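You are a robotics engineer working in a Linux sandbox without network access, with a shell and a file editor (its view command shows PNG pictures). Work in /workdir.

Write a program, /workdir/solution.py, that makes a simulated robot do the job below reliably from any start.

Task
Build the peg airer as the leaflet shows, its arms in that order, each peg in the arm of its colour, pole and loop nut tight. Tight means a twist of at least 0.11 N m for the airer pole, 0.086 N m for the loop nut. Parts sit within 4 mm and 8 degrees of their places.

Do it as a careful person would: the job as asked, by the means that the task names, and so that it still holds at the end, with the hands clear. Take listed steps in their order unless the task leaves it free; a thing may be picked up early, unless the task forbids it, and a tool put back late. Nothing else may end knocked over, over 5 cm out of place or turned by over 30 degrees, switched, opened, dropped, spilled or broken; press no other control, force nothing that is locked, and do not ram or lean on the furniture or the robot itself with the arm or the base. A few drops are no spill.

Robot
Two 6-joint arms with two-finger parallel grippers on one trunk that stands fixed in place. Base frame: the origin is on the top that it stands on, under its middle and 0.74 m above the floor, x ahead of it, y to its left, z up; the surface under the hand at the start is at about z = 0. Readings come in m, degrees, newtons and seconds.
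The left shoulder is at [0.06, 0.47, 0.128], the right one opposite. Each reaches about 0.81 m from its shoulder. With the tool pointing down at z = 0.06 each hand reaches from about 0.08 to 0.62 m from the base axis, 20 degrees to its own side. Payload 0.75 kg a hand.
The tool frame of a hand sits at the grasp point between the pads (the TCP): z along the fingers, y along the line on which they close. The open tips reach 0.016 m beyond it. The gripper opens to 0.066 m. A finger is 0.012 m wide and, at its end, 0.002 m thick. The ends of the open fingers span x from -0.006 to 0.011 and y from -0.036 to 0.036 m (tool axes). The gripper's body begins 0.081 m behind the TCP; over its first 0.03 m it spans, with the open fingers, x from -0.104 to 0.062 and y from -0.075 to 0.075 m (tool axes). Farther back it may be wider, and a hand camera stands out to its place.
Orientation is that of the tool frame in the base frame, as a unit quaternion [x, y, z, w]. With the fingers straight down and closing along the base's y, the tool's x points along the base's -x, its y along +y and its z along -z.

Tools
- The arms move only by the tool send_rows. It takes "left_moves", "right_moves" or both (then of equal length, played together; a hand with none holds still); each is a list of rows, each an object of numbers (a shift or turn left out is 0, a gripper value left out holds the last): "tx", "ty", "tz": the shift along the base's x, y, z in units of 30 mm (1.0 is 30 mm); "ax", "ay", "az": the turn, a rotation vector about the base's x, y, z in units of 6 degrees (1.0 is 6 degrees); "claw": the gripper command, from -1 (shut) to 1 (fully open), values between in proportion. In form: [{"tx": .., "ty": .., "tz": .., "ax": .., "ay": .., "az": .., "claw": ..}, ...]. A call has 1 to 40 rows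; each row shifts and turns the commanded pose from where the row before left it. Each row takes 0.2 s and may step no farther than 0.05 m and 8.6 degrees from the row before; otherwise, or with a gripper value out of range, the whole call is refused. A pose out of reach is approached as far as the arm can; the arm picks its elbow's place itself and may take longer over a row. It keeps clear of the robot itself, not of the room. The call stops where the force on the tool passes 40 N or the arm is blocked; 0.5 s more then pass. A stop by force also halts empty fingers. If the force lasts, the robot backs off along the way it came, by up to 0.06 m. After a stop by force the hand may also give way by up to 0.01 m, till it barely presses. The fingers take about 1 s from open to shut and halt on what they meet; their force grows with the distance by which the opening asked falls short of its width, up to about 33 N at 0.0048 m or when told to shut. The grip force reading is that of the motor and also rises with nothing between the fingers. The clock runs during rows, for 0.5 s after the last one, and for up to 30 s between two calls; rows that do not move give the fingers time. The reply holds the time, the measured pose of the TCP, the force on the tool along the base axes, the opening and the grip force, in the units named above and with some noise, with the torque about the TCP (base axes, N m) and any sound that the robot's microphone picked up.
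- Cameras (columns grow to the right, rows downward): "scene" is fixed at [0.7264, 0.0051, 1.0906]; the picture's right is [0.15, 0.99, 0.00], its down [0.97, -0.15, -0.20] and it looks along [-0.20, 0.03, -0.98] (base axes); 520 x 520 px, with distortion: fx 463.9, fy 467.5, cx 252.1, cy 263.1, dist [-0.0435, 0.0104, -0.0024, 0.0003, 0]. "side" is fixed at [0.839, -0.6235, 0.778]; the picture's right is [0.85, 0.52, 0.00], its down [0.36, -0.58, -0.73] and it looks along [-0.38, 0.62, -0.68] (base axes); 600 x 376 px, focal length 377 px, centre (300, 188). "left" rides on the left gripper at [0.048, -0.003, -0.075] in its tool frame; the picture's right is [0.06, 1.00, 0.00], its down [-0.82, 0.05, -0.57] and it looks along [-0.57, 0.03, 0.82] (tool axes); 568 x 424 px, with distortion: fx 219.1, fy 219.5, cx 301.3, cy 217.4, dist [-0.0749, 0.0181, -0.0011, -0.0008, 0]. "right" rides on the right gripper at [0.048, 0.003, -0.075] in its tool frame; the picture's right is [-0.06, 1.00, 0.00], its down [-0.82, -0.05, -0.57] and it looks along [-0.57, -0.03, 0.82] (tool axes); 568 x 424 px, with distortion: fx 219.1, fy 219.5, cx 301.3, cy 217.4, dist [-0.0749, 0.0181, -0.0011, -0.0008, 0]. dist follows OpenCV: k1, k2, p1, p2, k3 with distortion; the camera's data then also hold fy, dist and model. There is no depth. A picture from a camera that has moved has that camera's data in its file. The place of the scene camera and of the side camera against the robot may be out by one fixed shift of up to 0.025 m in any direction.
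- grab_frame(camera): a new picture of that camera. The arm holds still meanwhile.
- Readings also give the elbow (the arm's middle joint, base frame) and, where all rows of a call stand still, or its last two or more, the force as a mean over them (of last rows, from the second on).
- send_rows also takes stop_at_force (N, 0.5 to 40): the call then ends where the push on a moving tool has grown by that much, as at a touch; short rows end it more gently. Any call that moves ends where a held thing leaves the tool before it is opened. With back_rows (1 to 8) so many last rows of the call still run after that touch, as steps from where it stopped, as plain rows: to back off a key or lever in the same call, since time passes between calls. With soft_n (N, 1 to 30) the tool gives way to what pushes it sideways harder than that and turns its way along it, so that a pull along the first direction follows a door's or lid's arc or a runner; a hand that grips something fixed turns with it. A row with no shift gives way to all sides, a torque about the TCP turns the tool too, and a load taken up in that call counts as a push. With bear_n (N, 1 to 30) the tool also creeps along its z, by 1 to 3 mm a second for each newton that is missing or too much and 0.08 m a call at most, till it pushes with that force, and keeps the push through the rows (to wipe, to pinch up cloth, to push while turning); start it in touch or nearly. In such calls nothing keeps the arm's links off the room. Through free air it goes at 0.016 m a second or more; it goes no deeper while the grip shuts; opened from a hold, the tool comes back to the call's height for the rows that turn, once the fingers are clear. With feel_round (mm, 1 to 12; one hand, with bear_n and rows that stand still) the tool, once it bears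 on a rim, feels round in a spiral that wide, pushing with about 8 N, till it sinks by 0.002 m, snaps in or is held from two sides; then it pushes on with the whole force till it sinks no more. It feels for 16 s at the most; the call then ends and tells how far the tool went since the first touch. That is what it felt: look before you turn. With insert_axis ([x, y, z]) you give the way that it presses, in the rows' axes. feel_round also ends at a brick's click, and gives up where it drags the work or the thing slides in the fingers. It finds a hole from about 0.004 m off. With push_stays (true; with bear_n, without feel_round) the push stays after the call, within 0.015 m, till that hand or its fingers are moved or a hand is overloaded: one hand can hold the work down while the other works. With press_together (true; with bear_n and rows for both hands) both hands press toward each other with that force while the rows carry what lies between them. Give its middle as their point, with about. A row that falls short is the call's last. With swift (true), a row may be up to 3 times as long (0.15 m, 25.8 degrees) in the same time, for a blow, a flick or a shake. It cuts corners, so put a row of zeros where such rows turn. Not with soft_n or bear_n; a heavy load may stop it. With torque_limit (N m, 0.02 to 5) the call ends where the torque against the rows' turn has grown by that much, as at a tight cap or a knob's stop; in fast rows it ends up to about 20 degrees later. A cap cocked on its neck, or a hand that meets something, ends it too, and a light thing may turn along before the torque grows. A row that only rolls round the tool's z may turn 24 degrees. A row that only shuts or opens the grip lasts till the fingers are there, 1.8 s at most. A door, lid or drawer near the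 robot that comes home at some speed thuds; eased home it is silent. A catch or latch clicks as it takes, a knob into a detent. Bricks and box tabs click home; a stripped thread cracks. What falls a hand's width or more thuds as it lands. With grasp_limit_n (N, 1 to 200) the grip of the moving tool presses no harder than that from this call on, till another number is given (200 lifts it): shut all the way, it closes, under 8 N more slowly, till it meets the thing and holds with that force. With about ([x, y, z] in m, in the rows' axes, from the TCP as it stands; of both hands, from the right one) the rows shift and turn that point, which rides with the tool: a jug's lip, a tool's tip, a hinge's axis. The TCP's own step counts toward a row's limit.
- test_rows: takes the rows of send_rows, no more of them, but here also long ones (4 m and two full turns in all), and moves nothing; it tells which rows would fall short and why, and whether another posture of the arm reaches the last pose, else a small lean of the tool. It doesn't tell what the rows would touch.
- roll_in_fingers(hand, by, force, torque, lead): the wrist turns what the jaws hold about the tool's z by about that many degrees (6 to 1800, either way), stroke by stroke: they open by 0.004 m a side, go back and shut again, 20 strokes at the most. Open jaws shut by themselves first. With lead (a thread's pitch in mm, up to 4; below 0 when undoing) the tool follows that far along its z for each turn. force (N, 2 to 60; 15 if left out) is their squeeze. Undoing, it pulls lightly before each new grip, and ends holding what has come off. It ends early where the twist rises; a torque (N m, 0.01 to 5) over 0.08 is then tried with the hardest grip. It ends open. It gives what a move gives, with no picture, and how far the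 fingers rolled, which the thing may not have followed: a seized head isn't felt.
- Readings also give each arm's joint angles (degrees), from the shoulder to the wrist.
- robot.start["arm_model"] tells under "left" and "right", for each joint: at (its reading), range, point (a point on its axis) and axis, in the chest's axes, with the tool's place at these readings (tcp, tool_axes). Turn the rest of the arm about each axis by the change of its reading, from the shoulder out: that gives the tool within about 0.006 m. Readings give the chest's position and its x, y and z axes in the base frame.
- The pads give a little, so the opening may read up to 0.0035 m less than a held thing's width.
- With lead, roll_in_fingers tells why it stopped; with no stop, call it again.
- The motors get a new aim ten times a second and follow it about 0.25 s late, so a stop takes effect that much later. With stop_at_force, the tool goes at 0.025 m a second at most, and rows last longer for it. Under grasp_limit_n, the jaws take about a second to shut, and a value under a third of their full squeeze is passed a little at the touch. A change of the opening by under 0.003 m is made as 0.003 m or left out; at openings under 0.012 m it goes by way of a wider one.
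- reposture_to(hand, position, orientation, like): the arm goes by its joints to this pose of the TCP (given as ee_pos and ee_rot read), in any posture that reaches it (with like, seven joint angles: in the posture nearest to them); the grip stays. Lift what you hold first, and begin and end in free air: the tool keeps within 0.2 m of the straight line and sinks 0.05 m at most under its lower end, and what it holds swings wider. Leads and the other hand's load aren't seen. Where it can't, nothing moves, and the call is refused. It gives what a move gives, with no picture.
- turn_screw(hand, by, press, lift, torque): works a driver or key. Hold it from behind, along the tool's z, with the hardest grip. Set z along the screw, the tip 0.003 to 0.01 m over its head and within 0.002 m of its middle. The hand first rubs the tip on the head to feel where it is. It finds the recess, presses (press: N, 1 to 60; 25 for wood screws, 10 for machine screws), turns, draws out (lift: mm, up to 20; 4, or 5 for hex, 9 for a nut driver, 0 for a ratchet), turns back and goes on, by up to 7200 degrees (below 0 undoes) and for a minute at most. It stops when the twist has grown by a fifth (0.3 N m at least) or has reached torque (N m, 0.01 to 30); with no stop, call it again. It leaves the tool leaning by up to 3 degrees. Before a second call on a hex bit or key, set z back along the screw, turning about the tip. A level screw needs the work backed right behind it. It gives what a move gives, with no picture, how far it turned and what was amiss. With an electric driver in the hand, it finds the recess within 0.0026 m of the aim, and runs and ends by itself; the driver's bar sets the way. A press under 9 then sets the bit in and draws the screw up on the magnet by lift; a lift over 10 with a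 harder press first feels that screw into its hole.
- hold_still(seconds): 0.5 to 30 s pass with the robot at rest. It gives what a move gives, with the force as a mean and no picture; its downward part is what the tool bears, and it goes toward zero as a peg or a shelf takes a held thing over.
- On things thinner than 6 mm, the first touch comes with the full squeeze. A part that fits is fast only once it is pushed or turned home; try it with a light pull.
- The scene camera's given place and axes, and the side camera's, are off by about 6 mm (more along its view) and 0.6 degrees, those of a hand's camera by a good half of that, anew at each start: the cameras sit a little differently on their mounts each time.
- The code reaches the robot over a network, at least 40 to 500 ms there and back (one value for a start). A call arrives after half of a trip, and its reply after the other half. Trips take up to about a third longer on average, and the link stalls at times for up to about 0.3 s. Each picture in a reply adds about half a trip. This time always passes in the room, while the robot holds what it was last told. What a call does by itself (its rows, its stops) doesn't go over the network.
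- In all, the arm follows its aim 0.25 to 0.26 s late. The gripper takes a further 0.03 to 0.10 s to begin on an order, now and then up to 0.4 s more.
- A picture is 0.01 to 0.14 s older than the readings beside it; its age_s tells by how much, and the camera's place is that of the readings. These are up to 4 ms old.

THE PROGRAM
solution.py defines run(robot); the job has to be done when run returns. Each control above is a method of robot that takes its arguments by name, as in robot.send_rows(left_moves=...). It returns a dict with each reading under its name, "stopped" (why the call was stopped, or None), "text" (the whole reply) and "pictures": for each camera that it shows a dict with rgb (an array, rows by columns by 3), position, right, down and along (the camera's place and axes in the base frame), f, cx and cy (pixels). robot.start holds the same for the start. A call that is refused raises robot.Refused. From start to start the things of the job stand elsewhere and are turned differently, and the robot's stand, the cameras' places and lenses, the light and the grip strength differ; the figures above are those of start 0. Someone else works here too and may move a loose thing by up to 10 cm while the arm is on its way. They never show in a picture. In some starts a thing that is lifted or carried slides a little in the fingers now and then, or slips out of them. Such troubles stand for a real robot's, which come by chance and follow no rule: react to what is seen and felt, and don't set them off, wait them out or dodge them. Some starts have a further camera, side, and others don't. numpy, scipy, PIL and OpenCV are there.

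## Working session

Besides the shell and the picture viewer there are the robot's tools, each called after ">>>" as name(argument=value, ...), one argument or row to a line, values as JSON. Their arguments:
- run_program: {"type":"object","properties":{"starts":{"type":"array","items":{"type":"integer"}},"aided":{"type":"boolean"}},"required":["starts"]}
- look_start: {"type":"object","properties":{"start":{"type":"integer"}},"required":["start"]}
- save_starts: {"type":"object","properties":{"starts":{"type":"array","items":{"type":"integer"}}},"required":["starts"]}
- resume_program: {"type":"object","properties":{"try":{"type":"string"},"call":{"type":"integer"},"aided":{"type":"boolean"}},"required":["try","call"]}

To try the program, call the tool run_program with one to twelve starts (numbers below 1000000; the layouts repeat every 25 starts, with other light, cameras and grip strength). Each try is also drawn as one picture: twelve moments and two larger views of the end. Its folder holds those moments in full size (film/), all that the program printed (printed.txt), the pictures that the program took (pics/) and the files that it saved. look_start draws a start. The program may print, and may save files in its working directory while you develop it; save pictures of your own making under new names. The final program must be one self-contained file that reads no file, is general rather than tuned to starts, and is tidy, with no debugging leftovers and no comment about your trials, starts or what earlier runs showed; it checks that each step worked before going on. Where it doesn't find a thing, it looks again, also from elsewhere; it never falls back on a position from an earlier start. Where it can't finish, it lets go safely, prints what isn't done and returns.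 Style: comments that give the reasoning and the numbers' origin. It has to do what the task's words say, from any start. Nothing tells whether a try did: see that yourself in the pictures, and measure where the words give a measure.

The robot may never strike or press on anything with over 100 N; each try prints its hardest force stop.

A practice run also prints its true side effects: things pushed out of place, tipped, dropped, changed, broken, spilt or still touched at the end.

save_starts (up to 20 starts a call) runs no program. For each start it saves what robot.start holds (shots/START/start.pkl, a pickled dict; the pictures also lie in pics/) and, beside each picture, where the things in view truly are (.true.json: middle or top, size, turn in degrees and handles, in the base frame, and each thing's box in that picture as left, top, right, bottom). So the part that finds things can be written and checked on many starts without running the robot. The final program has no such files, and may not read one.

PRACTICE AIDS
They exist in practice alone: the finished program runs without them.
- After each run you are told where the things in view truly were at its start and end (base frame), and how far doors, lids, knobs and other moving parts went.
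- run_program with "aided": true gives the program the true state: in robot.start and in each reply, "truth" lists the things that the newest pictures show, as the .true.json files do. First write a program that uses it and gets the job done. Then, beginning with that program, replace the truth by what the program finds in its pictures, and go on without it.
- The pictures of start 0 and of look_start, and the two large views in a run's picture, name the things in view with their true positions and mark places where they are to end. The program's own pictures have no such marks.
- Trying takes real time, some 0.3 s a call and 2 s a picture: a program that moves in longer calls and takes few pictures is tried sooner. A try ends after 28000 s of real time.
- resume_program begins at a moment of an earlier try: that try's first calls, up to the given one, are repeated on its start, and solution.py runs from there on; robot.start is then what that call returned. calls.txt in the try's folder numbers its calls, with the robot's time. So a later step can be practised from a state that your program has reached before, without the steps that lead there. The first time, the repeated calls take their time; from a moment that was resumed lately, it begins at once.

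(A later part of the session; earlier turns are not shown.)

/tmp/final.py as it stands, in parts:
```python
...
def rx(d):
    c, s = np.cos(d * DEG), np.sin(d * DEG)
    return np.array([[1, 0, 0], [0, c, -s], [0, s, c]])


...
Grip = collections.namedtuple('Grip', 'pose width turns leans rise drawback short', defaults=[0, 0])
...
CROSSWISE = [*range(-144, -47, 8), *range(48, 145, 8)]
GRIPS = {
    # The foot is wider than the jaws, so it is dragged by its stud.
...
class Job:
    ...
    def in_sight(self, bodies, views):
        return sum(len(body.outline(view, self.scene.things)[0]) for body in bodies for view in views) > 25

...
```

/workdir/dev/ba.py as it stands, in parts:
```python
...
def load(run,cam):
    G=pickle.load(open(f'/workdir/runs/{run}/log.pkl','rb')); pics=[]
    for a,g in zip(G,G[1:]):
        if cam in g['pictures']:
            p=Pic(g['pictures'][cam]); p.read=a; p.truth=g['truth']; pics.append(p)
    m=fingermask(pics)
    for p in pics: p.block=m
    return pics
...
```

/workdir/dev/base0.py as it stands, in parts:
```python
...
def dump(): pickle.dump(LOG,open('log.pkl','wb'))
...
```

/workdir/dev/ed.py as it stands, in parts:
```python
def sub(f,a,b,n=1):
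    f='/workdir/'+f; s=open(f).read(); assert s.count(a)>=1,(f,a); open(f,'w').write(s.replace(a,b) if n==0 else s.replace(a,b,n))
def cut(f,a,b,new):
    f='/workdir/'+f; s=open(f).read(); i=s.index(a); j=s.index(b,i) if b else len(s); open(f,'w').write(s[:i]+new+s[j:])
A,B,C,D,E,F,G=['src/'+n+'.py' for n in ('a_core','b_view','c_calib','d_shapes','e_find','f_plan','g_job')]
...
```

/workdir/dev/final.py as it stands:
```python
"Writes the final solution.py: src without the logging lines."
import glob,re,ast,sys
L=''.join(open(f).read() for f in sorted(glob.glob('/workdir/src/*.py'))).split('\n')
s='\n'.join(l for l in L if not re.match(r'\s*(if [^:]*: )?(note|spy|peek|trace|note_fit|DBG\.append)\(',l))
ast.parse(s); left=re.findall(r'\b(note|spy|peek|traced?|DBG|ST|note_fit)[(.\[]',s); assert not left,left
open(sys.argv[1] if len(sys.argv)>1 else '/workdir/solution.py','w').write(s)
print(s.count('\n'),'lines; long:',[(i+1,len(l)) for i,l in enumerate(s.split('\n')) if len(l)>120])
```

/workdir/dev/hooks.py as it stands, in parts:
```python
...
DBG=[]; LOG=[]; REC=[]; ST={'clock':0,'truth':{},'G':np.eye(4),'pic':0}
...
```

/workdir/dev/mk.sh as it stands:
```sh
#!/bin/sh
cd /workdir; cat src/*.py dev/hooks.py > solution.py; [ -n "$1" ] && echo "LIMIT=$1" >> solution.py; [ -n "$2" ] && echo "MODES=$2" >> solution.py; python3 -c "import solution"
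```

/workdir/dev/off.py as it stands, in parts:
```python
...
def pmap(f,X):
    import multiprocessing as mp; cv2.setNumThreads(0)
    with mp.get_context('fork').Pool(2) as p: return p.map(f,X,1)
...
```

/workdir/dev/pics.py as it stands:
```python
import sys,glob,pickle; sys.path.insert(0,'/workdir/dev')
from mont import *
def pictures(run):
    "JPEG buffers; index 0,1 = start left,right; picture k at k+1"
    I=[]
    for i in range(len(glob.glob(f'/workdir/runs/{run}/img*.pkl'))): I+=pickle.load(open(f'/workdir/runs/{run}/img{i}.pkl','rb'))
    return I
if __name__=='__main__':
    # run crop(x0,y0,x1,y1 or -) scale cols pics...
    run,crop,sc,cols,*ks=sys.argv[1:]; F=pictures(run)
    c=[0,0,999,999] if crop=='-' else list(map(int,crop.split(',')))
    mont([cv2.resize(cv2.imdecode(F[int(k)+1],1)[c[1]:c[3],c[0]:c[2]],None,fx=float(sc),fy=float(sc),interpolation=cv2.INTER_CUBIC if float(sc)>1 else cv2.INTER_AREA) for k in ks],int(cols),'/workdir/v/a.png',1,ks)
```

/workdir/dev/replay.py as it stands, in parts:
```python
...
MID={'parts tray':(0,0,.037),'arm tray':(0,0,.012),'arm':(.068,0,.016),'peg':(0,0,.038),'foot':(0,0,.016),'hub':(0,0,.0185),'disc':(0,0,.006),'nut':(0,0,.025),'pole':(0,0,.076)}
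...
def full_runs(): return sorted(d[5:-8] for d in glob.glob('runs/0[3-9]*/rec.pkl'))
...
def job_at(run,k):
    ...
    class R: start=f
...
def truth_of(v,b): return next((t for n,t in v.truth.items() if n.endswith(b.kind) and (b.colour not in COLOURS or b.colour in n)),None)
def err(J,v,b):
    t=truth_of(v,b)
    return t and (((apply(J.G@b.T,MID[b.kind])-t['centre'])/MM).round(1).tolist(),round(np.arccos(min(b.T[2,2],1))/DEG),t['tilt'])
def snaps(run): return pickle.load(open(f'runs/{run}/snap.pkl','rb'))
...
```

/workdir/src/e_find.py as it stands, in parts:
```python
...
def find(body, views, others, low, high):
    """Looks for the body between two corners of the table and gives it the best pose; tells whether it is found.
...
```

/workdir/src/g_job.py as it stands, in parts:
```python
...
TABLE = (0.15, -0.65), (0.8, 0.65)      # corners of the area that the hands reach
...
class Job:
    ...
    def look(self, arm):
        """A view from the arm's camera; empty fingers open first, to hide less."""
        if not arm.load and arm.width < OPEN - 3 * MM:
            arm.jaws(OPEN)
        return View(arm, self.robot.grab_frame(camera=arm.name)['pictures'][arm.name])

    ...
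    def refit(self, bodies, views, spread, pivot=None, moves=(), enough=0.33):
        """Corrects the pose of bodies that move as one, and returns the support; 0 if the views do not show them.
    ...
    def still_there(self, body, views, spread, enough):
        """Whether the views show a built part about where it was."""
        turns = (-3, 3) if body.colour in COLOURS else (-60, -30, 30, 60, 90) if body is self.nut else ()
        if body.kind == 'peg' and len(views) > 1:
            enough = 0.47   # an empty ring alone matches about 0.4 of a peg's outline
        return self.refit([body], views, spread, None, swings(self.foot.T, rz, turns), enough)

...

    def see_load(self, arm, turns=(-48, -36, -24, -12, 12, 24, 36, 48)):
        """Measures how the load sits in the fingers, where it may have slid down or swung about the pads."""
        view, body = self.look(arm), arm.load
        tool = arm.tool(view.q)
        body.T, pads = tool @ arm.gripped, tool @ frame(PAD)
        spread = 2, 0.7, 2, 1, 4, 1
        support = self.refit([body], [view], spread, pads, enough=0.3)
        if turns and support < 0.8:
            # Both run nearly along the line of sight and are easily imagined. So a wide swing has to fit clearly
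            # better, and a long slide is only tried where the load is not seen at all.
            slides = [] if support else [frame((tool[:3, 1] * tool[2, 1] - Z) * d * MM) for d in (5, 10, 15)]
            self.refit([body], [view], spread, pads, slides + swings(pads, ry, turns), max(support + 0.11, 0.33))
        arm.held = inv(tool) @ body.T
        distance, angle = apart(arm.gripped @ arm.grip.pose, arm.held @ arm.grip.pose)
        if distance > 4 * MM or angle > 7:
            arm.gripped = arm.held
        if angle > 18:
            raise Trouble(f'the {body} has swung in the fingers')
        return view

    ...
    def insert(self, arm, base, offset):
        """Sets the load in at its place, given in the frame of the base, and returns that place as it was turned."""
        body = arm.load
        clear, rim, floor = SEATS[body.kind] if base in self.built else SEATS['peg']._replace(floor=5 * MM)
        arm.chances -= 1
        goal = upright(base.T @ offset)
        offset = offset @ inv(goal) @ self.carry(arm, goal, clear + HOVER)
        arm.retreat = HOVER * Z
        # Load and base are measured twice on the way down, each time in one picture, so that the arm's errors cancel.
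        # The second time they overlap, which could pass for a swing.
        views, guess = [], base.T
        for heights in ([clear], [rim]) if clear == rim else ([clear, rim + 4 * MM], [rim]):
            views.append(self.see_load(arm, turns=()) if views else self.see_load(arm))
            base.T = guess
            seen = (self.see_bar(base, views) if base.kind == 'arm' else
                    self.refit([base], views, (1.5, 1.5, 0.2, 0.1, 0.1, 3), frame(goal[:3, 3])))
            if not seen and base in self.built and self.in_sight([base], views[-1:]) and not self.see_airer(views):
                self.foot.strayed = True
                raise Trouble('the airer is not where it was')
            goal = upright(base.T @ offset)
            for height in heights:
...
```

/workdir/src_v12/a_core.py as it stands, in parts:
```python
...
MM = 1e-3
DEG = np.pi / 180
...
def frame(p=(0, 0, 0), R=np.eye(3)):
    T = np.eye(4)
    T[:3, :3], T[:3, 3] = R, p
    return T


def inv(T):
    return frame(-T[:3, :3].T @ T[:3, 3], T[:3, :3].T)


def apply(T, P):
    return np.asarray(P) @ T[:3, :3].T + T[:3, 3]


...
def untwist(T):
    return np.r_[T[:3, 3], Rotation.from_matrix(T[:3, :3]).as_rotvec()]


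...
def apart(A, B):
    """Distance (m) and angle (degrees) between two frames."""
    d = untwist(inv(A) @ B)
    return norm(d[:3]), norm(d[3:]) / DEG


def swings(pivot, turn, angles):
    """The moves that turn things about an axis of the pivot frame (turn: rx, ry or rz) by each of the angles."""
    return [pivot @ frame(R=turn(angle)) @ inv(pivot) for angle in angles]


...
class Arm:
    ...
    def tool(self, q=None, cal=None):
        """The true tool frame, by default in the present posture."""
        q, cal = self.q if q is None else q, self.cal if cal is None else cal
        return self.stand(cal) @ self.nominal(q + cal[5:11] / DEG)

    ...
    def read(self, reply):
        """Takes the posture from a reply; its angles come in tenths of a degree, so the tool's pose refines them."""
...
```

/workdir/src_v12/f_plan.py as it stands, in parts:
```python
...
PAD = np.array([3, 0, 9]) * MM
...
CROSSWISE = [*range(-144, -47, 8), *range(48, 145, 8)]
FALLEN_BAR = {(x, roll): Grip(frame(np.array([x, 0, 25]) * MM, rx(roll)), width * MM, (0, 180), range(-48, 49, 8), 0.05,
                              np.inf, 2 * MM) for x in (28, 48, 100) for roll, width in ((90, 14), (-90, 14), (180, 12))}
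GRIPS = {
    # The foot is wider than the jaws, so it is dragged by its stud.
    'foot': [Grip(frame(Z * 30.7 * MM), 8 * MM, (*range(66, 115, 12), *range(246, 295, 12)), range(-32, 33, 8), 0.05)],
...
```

```bash
cd /workdir; cat > /tmp/t50.py <<'E'
exec(open('/workdir/dev/replay.py').read())
note=note_fit=lambda *a:0
run='050_start600'
for k in (105,109,113):
    J,v=job_at(run,k); b=J.B['yellow peg']; DBG.clear(); ok=find(b,J.V[102:k+1],J.scene.things,*TABLE); print(k,ok,next(err(J,w,b) for w in J.V[102:k+1] if truth_of(w,b)),DBG)
for k in (139,164,171):
    J,v=job_at(run,k); b=J.B['yellow peg']; V=J.V[k-3:k+1]; print(k,J.still_there(b,V,(3,3,3,2,2,4),.33),find(b,V,J.scene.things,*TABLE),next(err(J,w,b) for w in V if truth_of(w,b)))
def one(run):
    S=snaps(run); out=[]; n=0
    for k,s in enumerate(S,1):
        if s['by'][0]!='see_load': n=0; continue
        n+=1
        J,v=job_at(run,k); a=v.arm; b=a.load; T0=a.tool(v.q)@a.gripped; b.T=T0; e0=err(J,v,b)
        try: J.see_load(a,turns=()) if n==2 and s['by'][1]=='insert' else J.see_load(a)
        except Trouble: pass
        e=err(J,v,b)
        if apart(T0,b.T)[1]>6 or e and abs(e[1]-e[2])>6: out.append((run[9:],k,n,str(b),round(apart(T0,b.T)[1]),e0,e))
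    return out
for o in sum(pmap(one,[r for r in full_runs() if r[:3] in ('048','049','050')]),[]): print(*o)
E
time python3 /tmp/t50.py; cat /tmp/t31.py
```

```text
105 True ([0.1, -0.7, -0.4], 80, 81) [(0.35, 0.42), (0.31, 0.24), (0.28, 0.47), (0.26, 0.17), (0.25, 0.32), (0.24, 0.25), (0.29, 0.44), (0.24, 0.27), (0.21, 0.48), (0.54, 0.67), (0.39, 0.44), (0.39, 0.23)]
109 True ([-0.2, -0.6, -0.4], 80, 81) [(0.32, 0.35), (0.29, 0.25), (0.25, 0.41), (0.25, 0.35), (0.2, 0.26), (0.56, 0.71), (0.42, 0.48), (0.4, 0.25)]
113 True ([-0.3, -0.2, 0.8], 81, 81) [(0.3, 0.35), (0.24, 0.3), (0.21, 0.31), (0.2, 0.23), (0.49, 0.77), (0.35, 0.23), (0.35, 0.47)]
139 0 True ([-0.0, -0.2, 0.7], 85, 83)
164 0 True ([-0.1, -0.0, 0.0], 85, 83)
171 0 True ([-0.2, 0.1, 0.5], 84, 83)
418 101 1 pink arm 2 ([-14.2, 6.1, 10.2], 111, 69) ([-13.9, 7.6, 9.2], 111, 69)
418 105 1 pink arm 1 ([-8.2, 14.9, 2.7], 96, 84) ([-8.4, 16.0, 3.2], 97, 84)
600 95 2 yellow peg 7 ([0.7, -0.1, 0.8], 1, 1) ([3.4, -3.1, -0.6], 7, 1)
600 96 3 yellow peg 16 ([4.0, -3.7, -1.0], 1, 9) ([10.5, -9.4, -0.9], 15, 9)
600 97 4 yellow peg 1 ([-10.1, 5.7, -3.8], 2, 23) ([-9.7, 5.0, -3.3], 0, 23)
600 98 5 yellow peg 16 ([-3.9, 0.5, 0.6], 1, 9) ([-9.9, -6.4, 1.3], 16, 9)
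600 99 6 yellow peg 2 ([-16.7, -16.2, -10.0], 0, 46) ([-14.8, -13.6, -11.1], 2, 46)
600 100 7 yellow peg 1 ([-24.4, -23.5, -29.5], 3, 83) ([-22.1, -20.9, -30.5], 2, 83)
600 127 1 yellow peg 2 ([33.7, -8.8, -34.4], 1, 82) ([37.8, -9.1, -29.1], 2, 82)
600 128 2 yellow peg 1 ([36.8, -9.9, -29.6], 1, 83) ([37.7, -9.5, -29.4], 2, 83)
600 129 3 yellow peg 5 ([34.1, -8.5, -39.7], 2, 98) ([31.3, -9.2, -39.2], 6, 98)
600 143 3 blue peg 0 ([1.4, 6.3, -2.2], 4, 19) ([1.5, 6.4, -2.1], 4, 19)
602 110 3 green peg 36 ([-0.9, -1.2, -0.9], 1, 1) ([13.1, -16.4, 5.4], 36, 1)
603 118 2 pink peg 5 ([-5.4, 5.7, -2.4], 4, 21) ([-3.6, 2.7, 0.1], 9, 21)
610 53 3 yellow arm 2 ([0.3, -2.2, -10.6], 0, 11) ([-0.3, -1.8, -8.8], 2, 11)
610 54 4 yellow arm 3 ([0.6, -1.7, -11.0], 2, 9) ([0.2, -1.1, -8.3], 0, 9)
610 55 5 yellow arm 3 ([0.2, -1.8, -10.6], 3, 9) ([0.5, -1.3, -6.9], 0, 9)
610 56 6 yellow arm 2 ([0.4, -1.2, -10.1], 1, 10) ([0.8, -0.9, -7.5], 1, 10)
610 57 7 yellow arm 9 ([-0.7, -1.2, -10.0], 9, 2) ([1.0, 0.2, 0.9], 0, 2)
610 62 3 yellow arm 1 ([0.6, -0.9, -9.6], 0, 9) ([0.1, -1.2, -10.6], 1, 9)
610 64 5 yellow arm 2 ([0.5, 0.1, -9.5], 2, 7) ([0.9, -0.1, -7.4], 0, 7)
exec(open('/workdir/dev/replay.py').read())
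note=lambda *a:0
K=float(sys.argv[1]); BL=float(sys.argv[2])
def one(run):
    V=views_of(run)[1:25]; S=snaps(run)
    if len(S)<26: return run,'short'
    old={f'{c} {k}':T for k,c,T in S[24]['things']}
    if K!=1 or BL:
        for v in V: relight(v,K,blur=BL)
    f=pickle.load(open(f'runs/{run}/rec.pkl','rb'))[0]
    class R: start=f
    J=Job(R); things=J.scene.things=[Body('leaflet','paper',old['paper leaflet'])]
    left,right=[[v for v in V if v.arm.name==n] for n in ('left','right')]; out=[]; sup=[]
    for bodies,pictures,low,high in (([J.foot],V,(0.25,-0.25),(0.7,0.25)),([J.trays[1],*J.bars],right,(0.25,-0.65),(0.78,0)),([J.trays[0],J.hub,J.pole,J.nut,J.disc,*J.pegs],left,(0.22,0),(0.78,0.62))):
        for b in bodies:
            DBG.clear(); ok=find(b,pictures,things,low,high)
            if b.colour=='white': sup.append(list(map(lambda x:x[1],DBG)))
            if not ok:
                out.append((str(b),'lost',list(DBG)[:3])); 
                if str(b) not in old: continue
                b.T=old[str(b)]
            J.hang(b); things.append(b)
            if str(b) in old:
                d=norm((b.T-old[str(b)])[:3,3])/MM; a=wrap(bearing(b.T[:3,0])-bearing(old[str(b)][:3,0]),{'hub':72,'nut':180}.get(b.kind,360))
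                if d>2.5 or (abs(a)>5 and b.kind in('hub','nut','arm')): out.append((str(b),round(d,1),round(a)))
    return run,sup,out
R=[r for r in full_runs() if r[:3] in sys.argv[3:]]
for o in pmap(one,R): print(*o)
real	4m2.536s
user	7m2.915s
sys	0m2.417s
```

```bash
cd /workdir; cat > /tmp/e1.py <<'E'
exec(open('/workdir/dev/ed.py').read())
cut(G,"    def see_load(self, arm","        arm.held = inv(tool) @ body.T\n        distance, angle = apart(arm.gripped",'''    def see_load(self, arm, steady=False):
        """Measures how the load sits in the fingers, where it may have slid down or swung about the pads.

        It is steady if it has been neither carried nor touched since the last look.
        """
        view, body = self.look(arm), arm.load
        tool = arm.tool(view.q)
        body.T, pads = tool @ (arm.held if steady else arm.gripped), tool @ frame(PAD)
        spread = (1, 0.5, 1, 0.7, 1, 0.7) if steady else (2, 0.7, 2, 1, 4, 1)
        support = self.refit([body], [view], spread, pads, enough=0.3)
        if support < 0.8 and not steady:
            # Both run nearly along the line of sight and are easily imagined. So a wide swing has to fit clearly
            # better, and a long slide is only tried where the load is not seen at all.
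            slides = [] if support else [frame((tool[:3, 1] * tool[2, 1] - Z) * d * MM) for d in (5, 10, 15)]
            moves = slides + swings(pads, ry, (-48, -36, -24, -12, 12, 24, 36, 48))
            self.refit([body], [view], spread, pads, moves, max(support, 0.2) + 0.13)
''')
sub(G,"self.see_load(arm, turns=()) if views else self.see_load(arm))","self.see_load(arm, steady=bool(views)))")
sub(G,"        # The second time they overlap, which could pass for a swing.\n","")
E
python3 /tmp/e1.py; sh dev/mk.sh 3200
cat > /tmp/t51.py <<'E'
exec(open('/workdir/dev/replay.py').read())
note=note_fit=lambda *a:0
def one(run):
    S=snaps(run); out=[]; n=0
    for k,s in enumerate(S,1):
        if s['by'][0]!='see_load' or s['by'][1]!='insert': n=0; continue
        n+=1
        if n>2: continue
        J,v=job_at(run,k); a=v.arm; b=a.load; g=a.gripped
        if n==1:
            try: J.see_load(a)
            except Trouble: pass
            held=a.held; continue
        tool=a.tool(v.q); pads=tool@frame(PAD); R=[]; t=truth_of(v,b)
        if not t: continue
        for start,sp in ((g,None),(held,None),(g,(2,.7,2,1,4,1)),(g,(2,.7,2,1,1.5,1)),(held,(1,.5,1,.7,1,.7)),(held,(.5,.3,.5,.3,.5,.3))):
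            b.T=tool@start
            if sp: J.refit([b],[v],sp,pads,enough=.3)
            R.append([*(tool[:3,:3].T@J.G[:3,:3].T@(apply(J.G@b.T,MID[b.kind])-t['centre'])/MM),np.arccos(min(b.T[2,2],1))/DEG-t['tilt'],untwist(inv(pads)@b.T@inv(tool@g)@pads)[4]/DEG])
        out.append((run,k,b.kind,np.array(R)))
    return out
O=sum(pmap(one,[r for r in full_runs() if r[:3] in ('048','050')]),[]); pickle.dump(O,open('/tmp/v2.pkl','wb'))
for kind in ('peg','arm','pole','hub','disc','nut'):
    L=[o for o in O if o[2]==kind and abs(o[3][0,3])<8]; A=np.array([o[3] for o in L]); print(kind,len(L))
    for j in range(6): print('  ',j,A[:,j].mean(0).round(2),A[:,j].std(0).round(2),'maxswing',abs(A[:,j,4]).max().round(1))
E
time python3 /tmp/t51.py
```

```text
peg 136
   0 [-0.45 -0.21  0.78 -0.04 -0.  ] [0.98 0.75 1.24 0.65 0.  ] maxswing 0.0
   1 [-0.71 -0.06  0.47 -0.57 -0.37] [0.75 0.73 1.13 0.7  0.78] maxswing 3.5
   2 [-0.64 -0.06  0.37  0.12 -0.07] [0.94 0.68 0.89 1.05 1.11] maxswing 7.2
   3 [-0.63 -0.06  0.34 -0.1  -0.04] [0.77 0.68 0.88 0.64 0.28] maxswing 1.1
   4 [-0.69 -0.    0.44 -0.52 -0.38] [0.75 0.67 1.13 0.71 0.74] maxswing 3.5
   5 [-0.71 -0.04  0.47 -0.57 -0.38] [0.75 0.71 1.13 0.7  0.77] maxswing 3.5
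arm 113
   0 [-0.35  0.2  -0.47 -0.03 -0.  ] [0.93 0.45 1.21 0.89 0.  ] maxswing 0.0
   1 [-0.63  0.37 -0.26 -0.42  0.32] [0.54 0.37 0.86 0.85 0.75] maxswing 2.9
   2 [-0.6   0.37 -0.22 -0.4   0.32] [0.55 0.38 0.84 0.83 0.77] maxswing 2.9
   3 [-0.62  0.36 -0.18 -0.33  0.21] [0.55 0.38 0.84 0.82 0.5 ] maxswing 2.2
   4 [-0.61  0.37 -0.26 -0.41  0.34] [0.54 0.38 0.84 0.83 0.78] maxswing 3.0
   5 [-0.62  0.37 -0.25 -0.41  0.33] [0.54 0.38 0.84 0.83 0.76] maxswing 2.9
pole 23
   0 [ 0.27 -0.21 -0.1   0.11  0.  ] [0.75 0.28 1.04 0.58 0.  ] maxswing 0.0
   1 [ 0.    0.06  0.3  -0.1   0.03] [0.65 0.3  1.04 0.44 0.27] maxswing 0.6
   2 [ 0.    0.07  0.45 -0.08  0.  ] [0.64 0.28 0.96 0.45 0.25] maxswing 0.5
   3 [ 0.01  0.07  0.44 -0.07 -0.  ] [0.64 0.28 0.96 0.45 0.21] maxswing 0.5
   4 [-0.05  0.1   0.46 -0.06  0.04] [0.65 0.27 0.97 0.42 0.27] maxswing 0.6
   5 [-0.02  0.08  0.34 -0.09  0.04] [0.64 0.29 1.02 0.44 0.27] maxswing 0.6
hub 23
   0 [-0.06 -0.28  0.6  -0.09  0.  ] [1.05 0.54 0.66 0.43 0.  ] maxswing 0.0
   1 [-0.28  0.02  0.58 -0.31  0.14] [0.59 0.47 0.47 0.44 0.37] maxswing 1.0
   2 [-0.28  0.04  0.6  -0.3   0.13] [0.58 0.47 0.46 0.42 0.35] maxswing 0.9
   3 [-0.28  0.03  0.58 -0.27  0.1 ] [0.58 0.47 0.46 0.39 0.27] maxswing 0.6
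   4 [-0.29  0.05  0.58 -0.31  0.13] [0.59 0.47 0.46 0.42 0.36] maxswing 1.0
   5 [-0.29  0.05  0.58 -0.3   0.13] [0.59 0.47 0.46 0.43 0.37] maxswing 1.0
disc 22
   0 [-0.01 -0.41  0.18  0.15 -0.  ] [0.7  0.47 1.01 0.3  0.  ] maxswing 0.0
   1 [ 0.2  -0.22 -0.61 -0.19 -0.31] [0.51 0.43 0.46 0.61 0.79] maxswing 2.5
   2 [ 0.18 -0.25 -0.59 -0.13 -0.34] [0.54 0.42 0.56 0.57 0.81] maxswing 2.5
   3 [ 0.21 -0.24 -0.68 -0.01 -0.08] [0.54 0.42 0.49 0.31 0.21] maxswing 0.6
   4 [ 0.27 -0.18 -0.73 -0.2  -0.29] [0.49 0.43 0.44 0.61 0.8 ] maxswing 2.6
   5 [ 0.23 -0.2  -0.66 -0.19 -0.31] [0.5  0.43 0.45 0.61 0.8 ] maxswing 2.5
nut 22
   0 [-0.57 -0.04  0.92 -0.15 -0.  ] [0.83 0.62 1.18 0.32 0.  ] maxswing 0.0
   1 [-0.63  0.25  0.43 -0.52  0.05] [0.83 0.6  0.81 0.49 0.65] maxswing 1.7
   2 [-0.56  0.24  0.35 -0.33  0.09] [0.71 0.6  0.81 0.54 0.57] maxswing 1.1
   3 [-0.53  0.25  0.37 -0.26 -0.  ] [0.68 0.62 0.83 0.29 0.13] maxswing 0.4
   4 [-0.54  0.26  0.37 -0.52  0.05] [0.75 0.61 0.81 0.5  0.69] maxswing 1.8
   5 [-0.6   0.25  0.42 -0.53  0.05] [0.8  0.6  0.82 0.49 0.66] maxswing 1.7
real	2m16.459s
user	4m24.095s
sys	0m1.461s
```

```bash
cd /workdir; cat > /tmp/e1.py <<'E'
exec(open('/workdir/dev/ed.py').read())
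sub(G,"tool @ (arm.held if steady else arm.gripped), tool","tool @ arm.gripped, tool")
sub(G,"        spread = (1, 0.5, 1, 0.7, 1, 0.7) if steady else (2, 0.7, 2, 1, 4, 1)\n","        spread = 2, 0.7, 2, 1, 2 if steady else 4, 1\n")
E
python3 /tmp/e1.py; sh dev/mk.sh 3200; sed -i "s/J.see_load(a,turns=())/J.see_load(a,True)/; s/('048','049','050')/('050',)/; /^for k in (1/,+1d" /tmp/t50.py; python3 /tmp/t50.py | head -12; time python3 /tmp/t31.py 1.3 0.5 050 | sed 's/\[\[.*\]\] \[/[/' | cut -c1-200
```

```text
600 96 3 yellow peg 16 ([4.0, -3.7, -1.0], 1, 9) ([10.5, -9.4, -0.9], 15, 9)
600 97 4 yellow peg 1 ([-10.1, 5.7, -3.8], 2, 23) ([-9.7, 5.0, -3.3], 0, 23)
600 98 5 yellow peg 16 ([-3.9, 0.5, 0.6], 1, 9) ([-9.9, -6.4, 1.3], 16, 9)
600 99 6 yellow peg 2 ([-16.7, -16.2, -10.0], 0, 46) ([-14.8, -13.6, -11.1], 2, 46)
600 100 7 yellow peg 1 ([-24.4, -23.5, -29.5], 3, 83) ([-22.1, -20.9, -30.5], 2, 83)
600 127 1 yellow peg 2 ([33.7, -8.8, -34.4], 1, 82) ([37.8, -9.1, -29.1], 2, 82)
600 128 2 yellow peg 0 ([36.8, -9.9, -29.6], 1, 83) ([37.4, -9.5, -29.4], 1, 83)
600 129 3 yellow peg 5 ([34.1, -8.5, -39.7], 2, 98) ([31.3, -9.2, -39.2], 6, 98)
600 143 3 blue peg 0 ([1.4, 6.3, -2.2], 4, 19) ([1.5, 6.4, -2.1], 4, 19)
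602 110 3 green peg 36 ([-0.9, -1.2, -0.9], 1, 1) ([13.1, -16.4, 5.4], 36, 1)
603 118 2 pink peg 1 ([-5.4, 5.7, -2.4], 4, 21) ([-5.6, 4.6, 0.3], 5, 21)
610 53 3 yellow arm 2 ([0.3, -2.2, -10.6], 0, 11) ([-0.3, -1.8, -8.8], 2, 11)
050_start600 []
050_start601 []
050_start602 []
050_start603 []
050_start604 []
050_start605 []
050_start606 []
050_start607 []
050_start608 []
050_start609 []
050_start610 []
050_start611 []
real	2m26.551s
user	4m42.256s
sys	0m1.840s
```

```bash
cd /workdir; python3 - <<'E'
import pickle,numpy as np
O=pickle.load(open('/tmp/sw.pkl','rb'))
def choose(R,j,alts,ms,gate=.8,mc=.13):
    f=R[j]; sc=lambda r:(r[2]-.2)*r[3]
    if f[2]>gate: return f
    b=max([R[j+a] for a in alts if 0<=j+a<len(R)],key=sc)
    return b if b[2]>f[2]+ms and sc(b)>sc(f)+mc*f[3] else f
alts=(-4,-3,-2,-1,1,2,3,4)
for n in (1,3):
    L=[o for o in O if o['n']==n and abs(o['true'])<6 and not(o['run']=='050_start600' and 95<o['k']<140)]
    print(sorted([(round(choose(o['R'],6,alts,0)[2]-o['R'][6,2],2).item(),round(o['R'][6,2],2).item()) for o in L])[-5:])
    for ms in (.13,.17,.2,.25): print(n,ms,[round(np.mean([abs(choose(o['R'],j,alts,ms)[1])<5 for o in L]),2).item() for j in (2,3,4,5,7,8,9,10)])
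E
cat > /tmp/t52.py <<'E'
exec(open('/workdir/dev/replay.py').read())
note=lambda *a:0
note_fit=lambda b,s,f,*a:print(round(s,2),[(round(x[0]),round(x[1],2).item(),x[2]) for x in f])
J,v=job_at('050_start602',110)
try: J.see_load(v.arm)
except Trouble: pass
E
python3 /tmp/t52.py
```

```text
[(0.0, 0.89), (0.0, 0.9), (0.0, 0.9), (0.0, 0.9), (0.0, 0.91)]
1 0.13 [0.8, 0.77, 0.67, 0.48, 0.65, 0.82, 0.88, 0.94]
1 0.17 [0.76, 0.7, 0.6, 0.38, 0.55, 0.79, 0.81, 0.94]
1 0.2 [0.72, 0.65, 0.53, 0.31, 0.48, 0.72, 0.79, 0.89]
1 0.25 [0.55, 0.55, 0.38, 0.2, 0.35, 0.65, 0.68, 0.84]
[(0.0, 0.89), (0.0, 0.89), (0.0, 0.91), (0.08, 0.53), (0.12, 0.74)]
3 0.13 [0.7, 0.62, 0.62, 0.57, 0.86, 0.94, 0.95, 0.95]
3 0.17 [0.64, 0.61, 0.55, 0.45, 0.81, 0.94, 0.92, 0.95]
3 0.2 [0.62, 0.56, 0.49, 0.33, 0.76, 0.93, 0.91, 0.92]
3 0.25 [0.54, 0.49, 0.45, 0.19, 0.58, 0.87, 0.83, 0.87]
0.53 [(6, 0.53, 19)]
0.68 [(5, 0.5, 18), (6, 0.41, 41), (8, 0.68, 22), (2, 0.47, 17), (3, 0.53, 15), (1, 0.28, 47), (3, 0.29, 55), (-9, 0.08, 53), (-9, 0.09, 56)]
```

```bash
cd /workdir; python3 - <<'E'
import pickle,numpy as np
O=pickle.load(open('/tmp/sw2.pkl','rb'))
for kind in ('arm','pole','hub','disc','nut'): print(kind,np.percentile([o['R'][3,3]-5 for o in O if o['kind']==kind],[0,2,10,50]),np.percentile([o['R'][3,2] for o in O if o['kind']==kind],[0,2,10,50]).round(2))
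O=pickle.load(open('/tmp/sw.pkl','rb'))
for n in (1,2,3): print(n,np.percentile([o['R'][6,3]-5 for o in O if o['n']==n],[0,2,10,50]),np.percentile([o['R'][6,2] for o in O if o['n']==n],[0,2,10,50]).round(2))
E
```

```text
arm [26.   40.04 44.   65.  ] [0.48 0.58 0.71 0.79]
pole [60.  64.  66.8 78. ] [0.61 0.68 0.73 0.81]
hub [65. 67. 69. 72.] [0.57 0.6  0.68 0.91]
disc [34. 35. 35. 37.] [0.51 0.54 0.62 0.72]
nut [31.   32.32 34.   45.  ] [0.31 0.32 0.5  0.72]
1 [38. 39. 45. 61.] [0.28 0.52 0.61 0.75]
2 [23.   27.74 34.   46.  ] [0.21 0.43 0.57 0.69]
3 [14.  17.  31.6 49. ] [0.36 0.49 0.62 0.74]
```

```bash
cd /workdir; cat > /tmp/e1.py <<'E'
exec(open('/workdir/dev/ed.py').read())
sub(G,"        if support < 0.8 and not steady:\n","        if support < 0.8 and not steady and self.in_sight([body], [view]):\n")
E
python3 /tmp/e1.py; python3 dev/final.py; sh dev/mk.sh 3200; timeout 500 python3 dev/dry.py 101 102 2>&1 | tail -5 | cut -c1-200; cat dev/mk.sh
```

```text
2320 lines; long: [(1075, 121)]
The white nut is screwed down with 0.30 N m.
The white pole is screwed down with 0.30 N m.
The white nut is screwed down with 0.30 N m.
101 t86 OK via 3 ['press blue peg red peg [4.62 4.43 4.57  inf] [35, 45]', 'press pink peg yellow peg [ inf 2.99  inf 5.65] [25, 25]', 'press pink peg green peg [ inf 6.56  inf 4.98] [25, 25]']
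102 t129 OK via 3 ['press red peg green peg [3.52 4.07 3.47 6.19] [35, 25]', 'press pink peg yellow peg [ inf 2.99  inf 3.26] [25, 25]', 'press blue peg yellow peg [5.26  inf 6.05 5.52] [35, 25]']
#!/bin/sh
cd /workdir; cat src/*.py dev/hooks.py > solution.py; [ -n "$1" ] && echo "LIMIT=$1" >> solution.py; [ -n "$2" ] && echo "MODES=$2" >> solution.py; python3 -c "import solution"
```

```bash
cd /workdir; cat > /tmp/e1.py <<'E'
exec(open('/workdir/dev/ed.py').read())
cut(F,"FALLEN_BAR = {","GRIPS = {",'''FALLEN_BAR = {(x, roll): Grip(frame(np.array([x, 0, 25]) * MM, rx(roll)), width * MM, (0, 180), range(-48, 49, 8),
                              0.05, np.inf, 2 * MM)
              for x in (28, 48, 100) for roll, width in ((90, 14), (-90, 14), (180, 12))}
''')
E
python3 /tmp/e1.py; python3 dev/final.py; sh dev/mk.sh 3200; rm -rf src_v12; cp -r src src_v12; df -h /workdir | tail -1
```

```text
2321 lines; long: []
/dev/vda        252G  8.2G   73G  11% /
```

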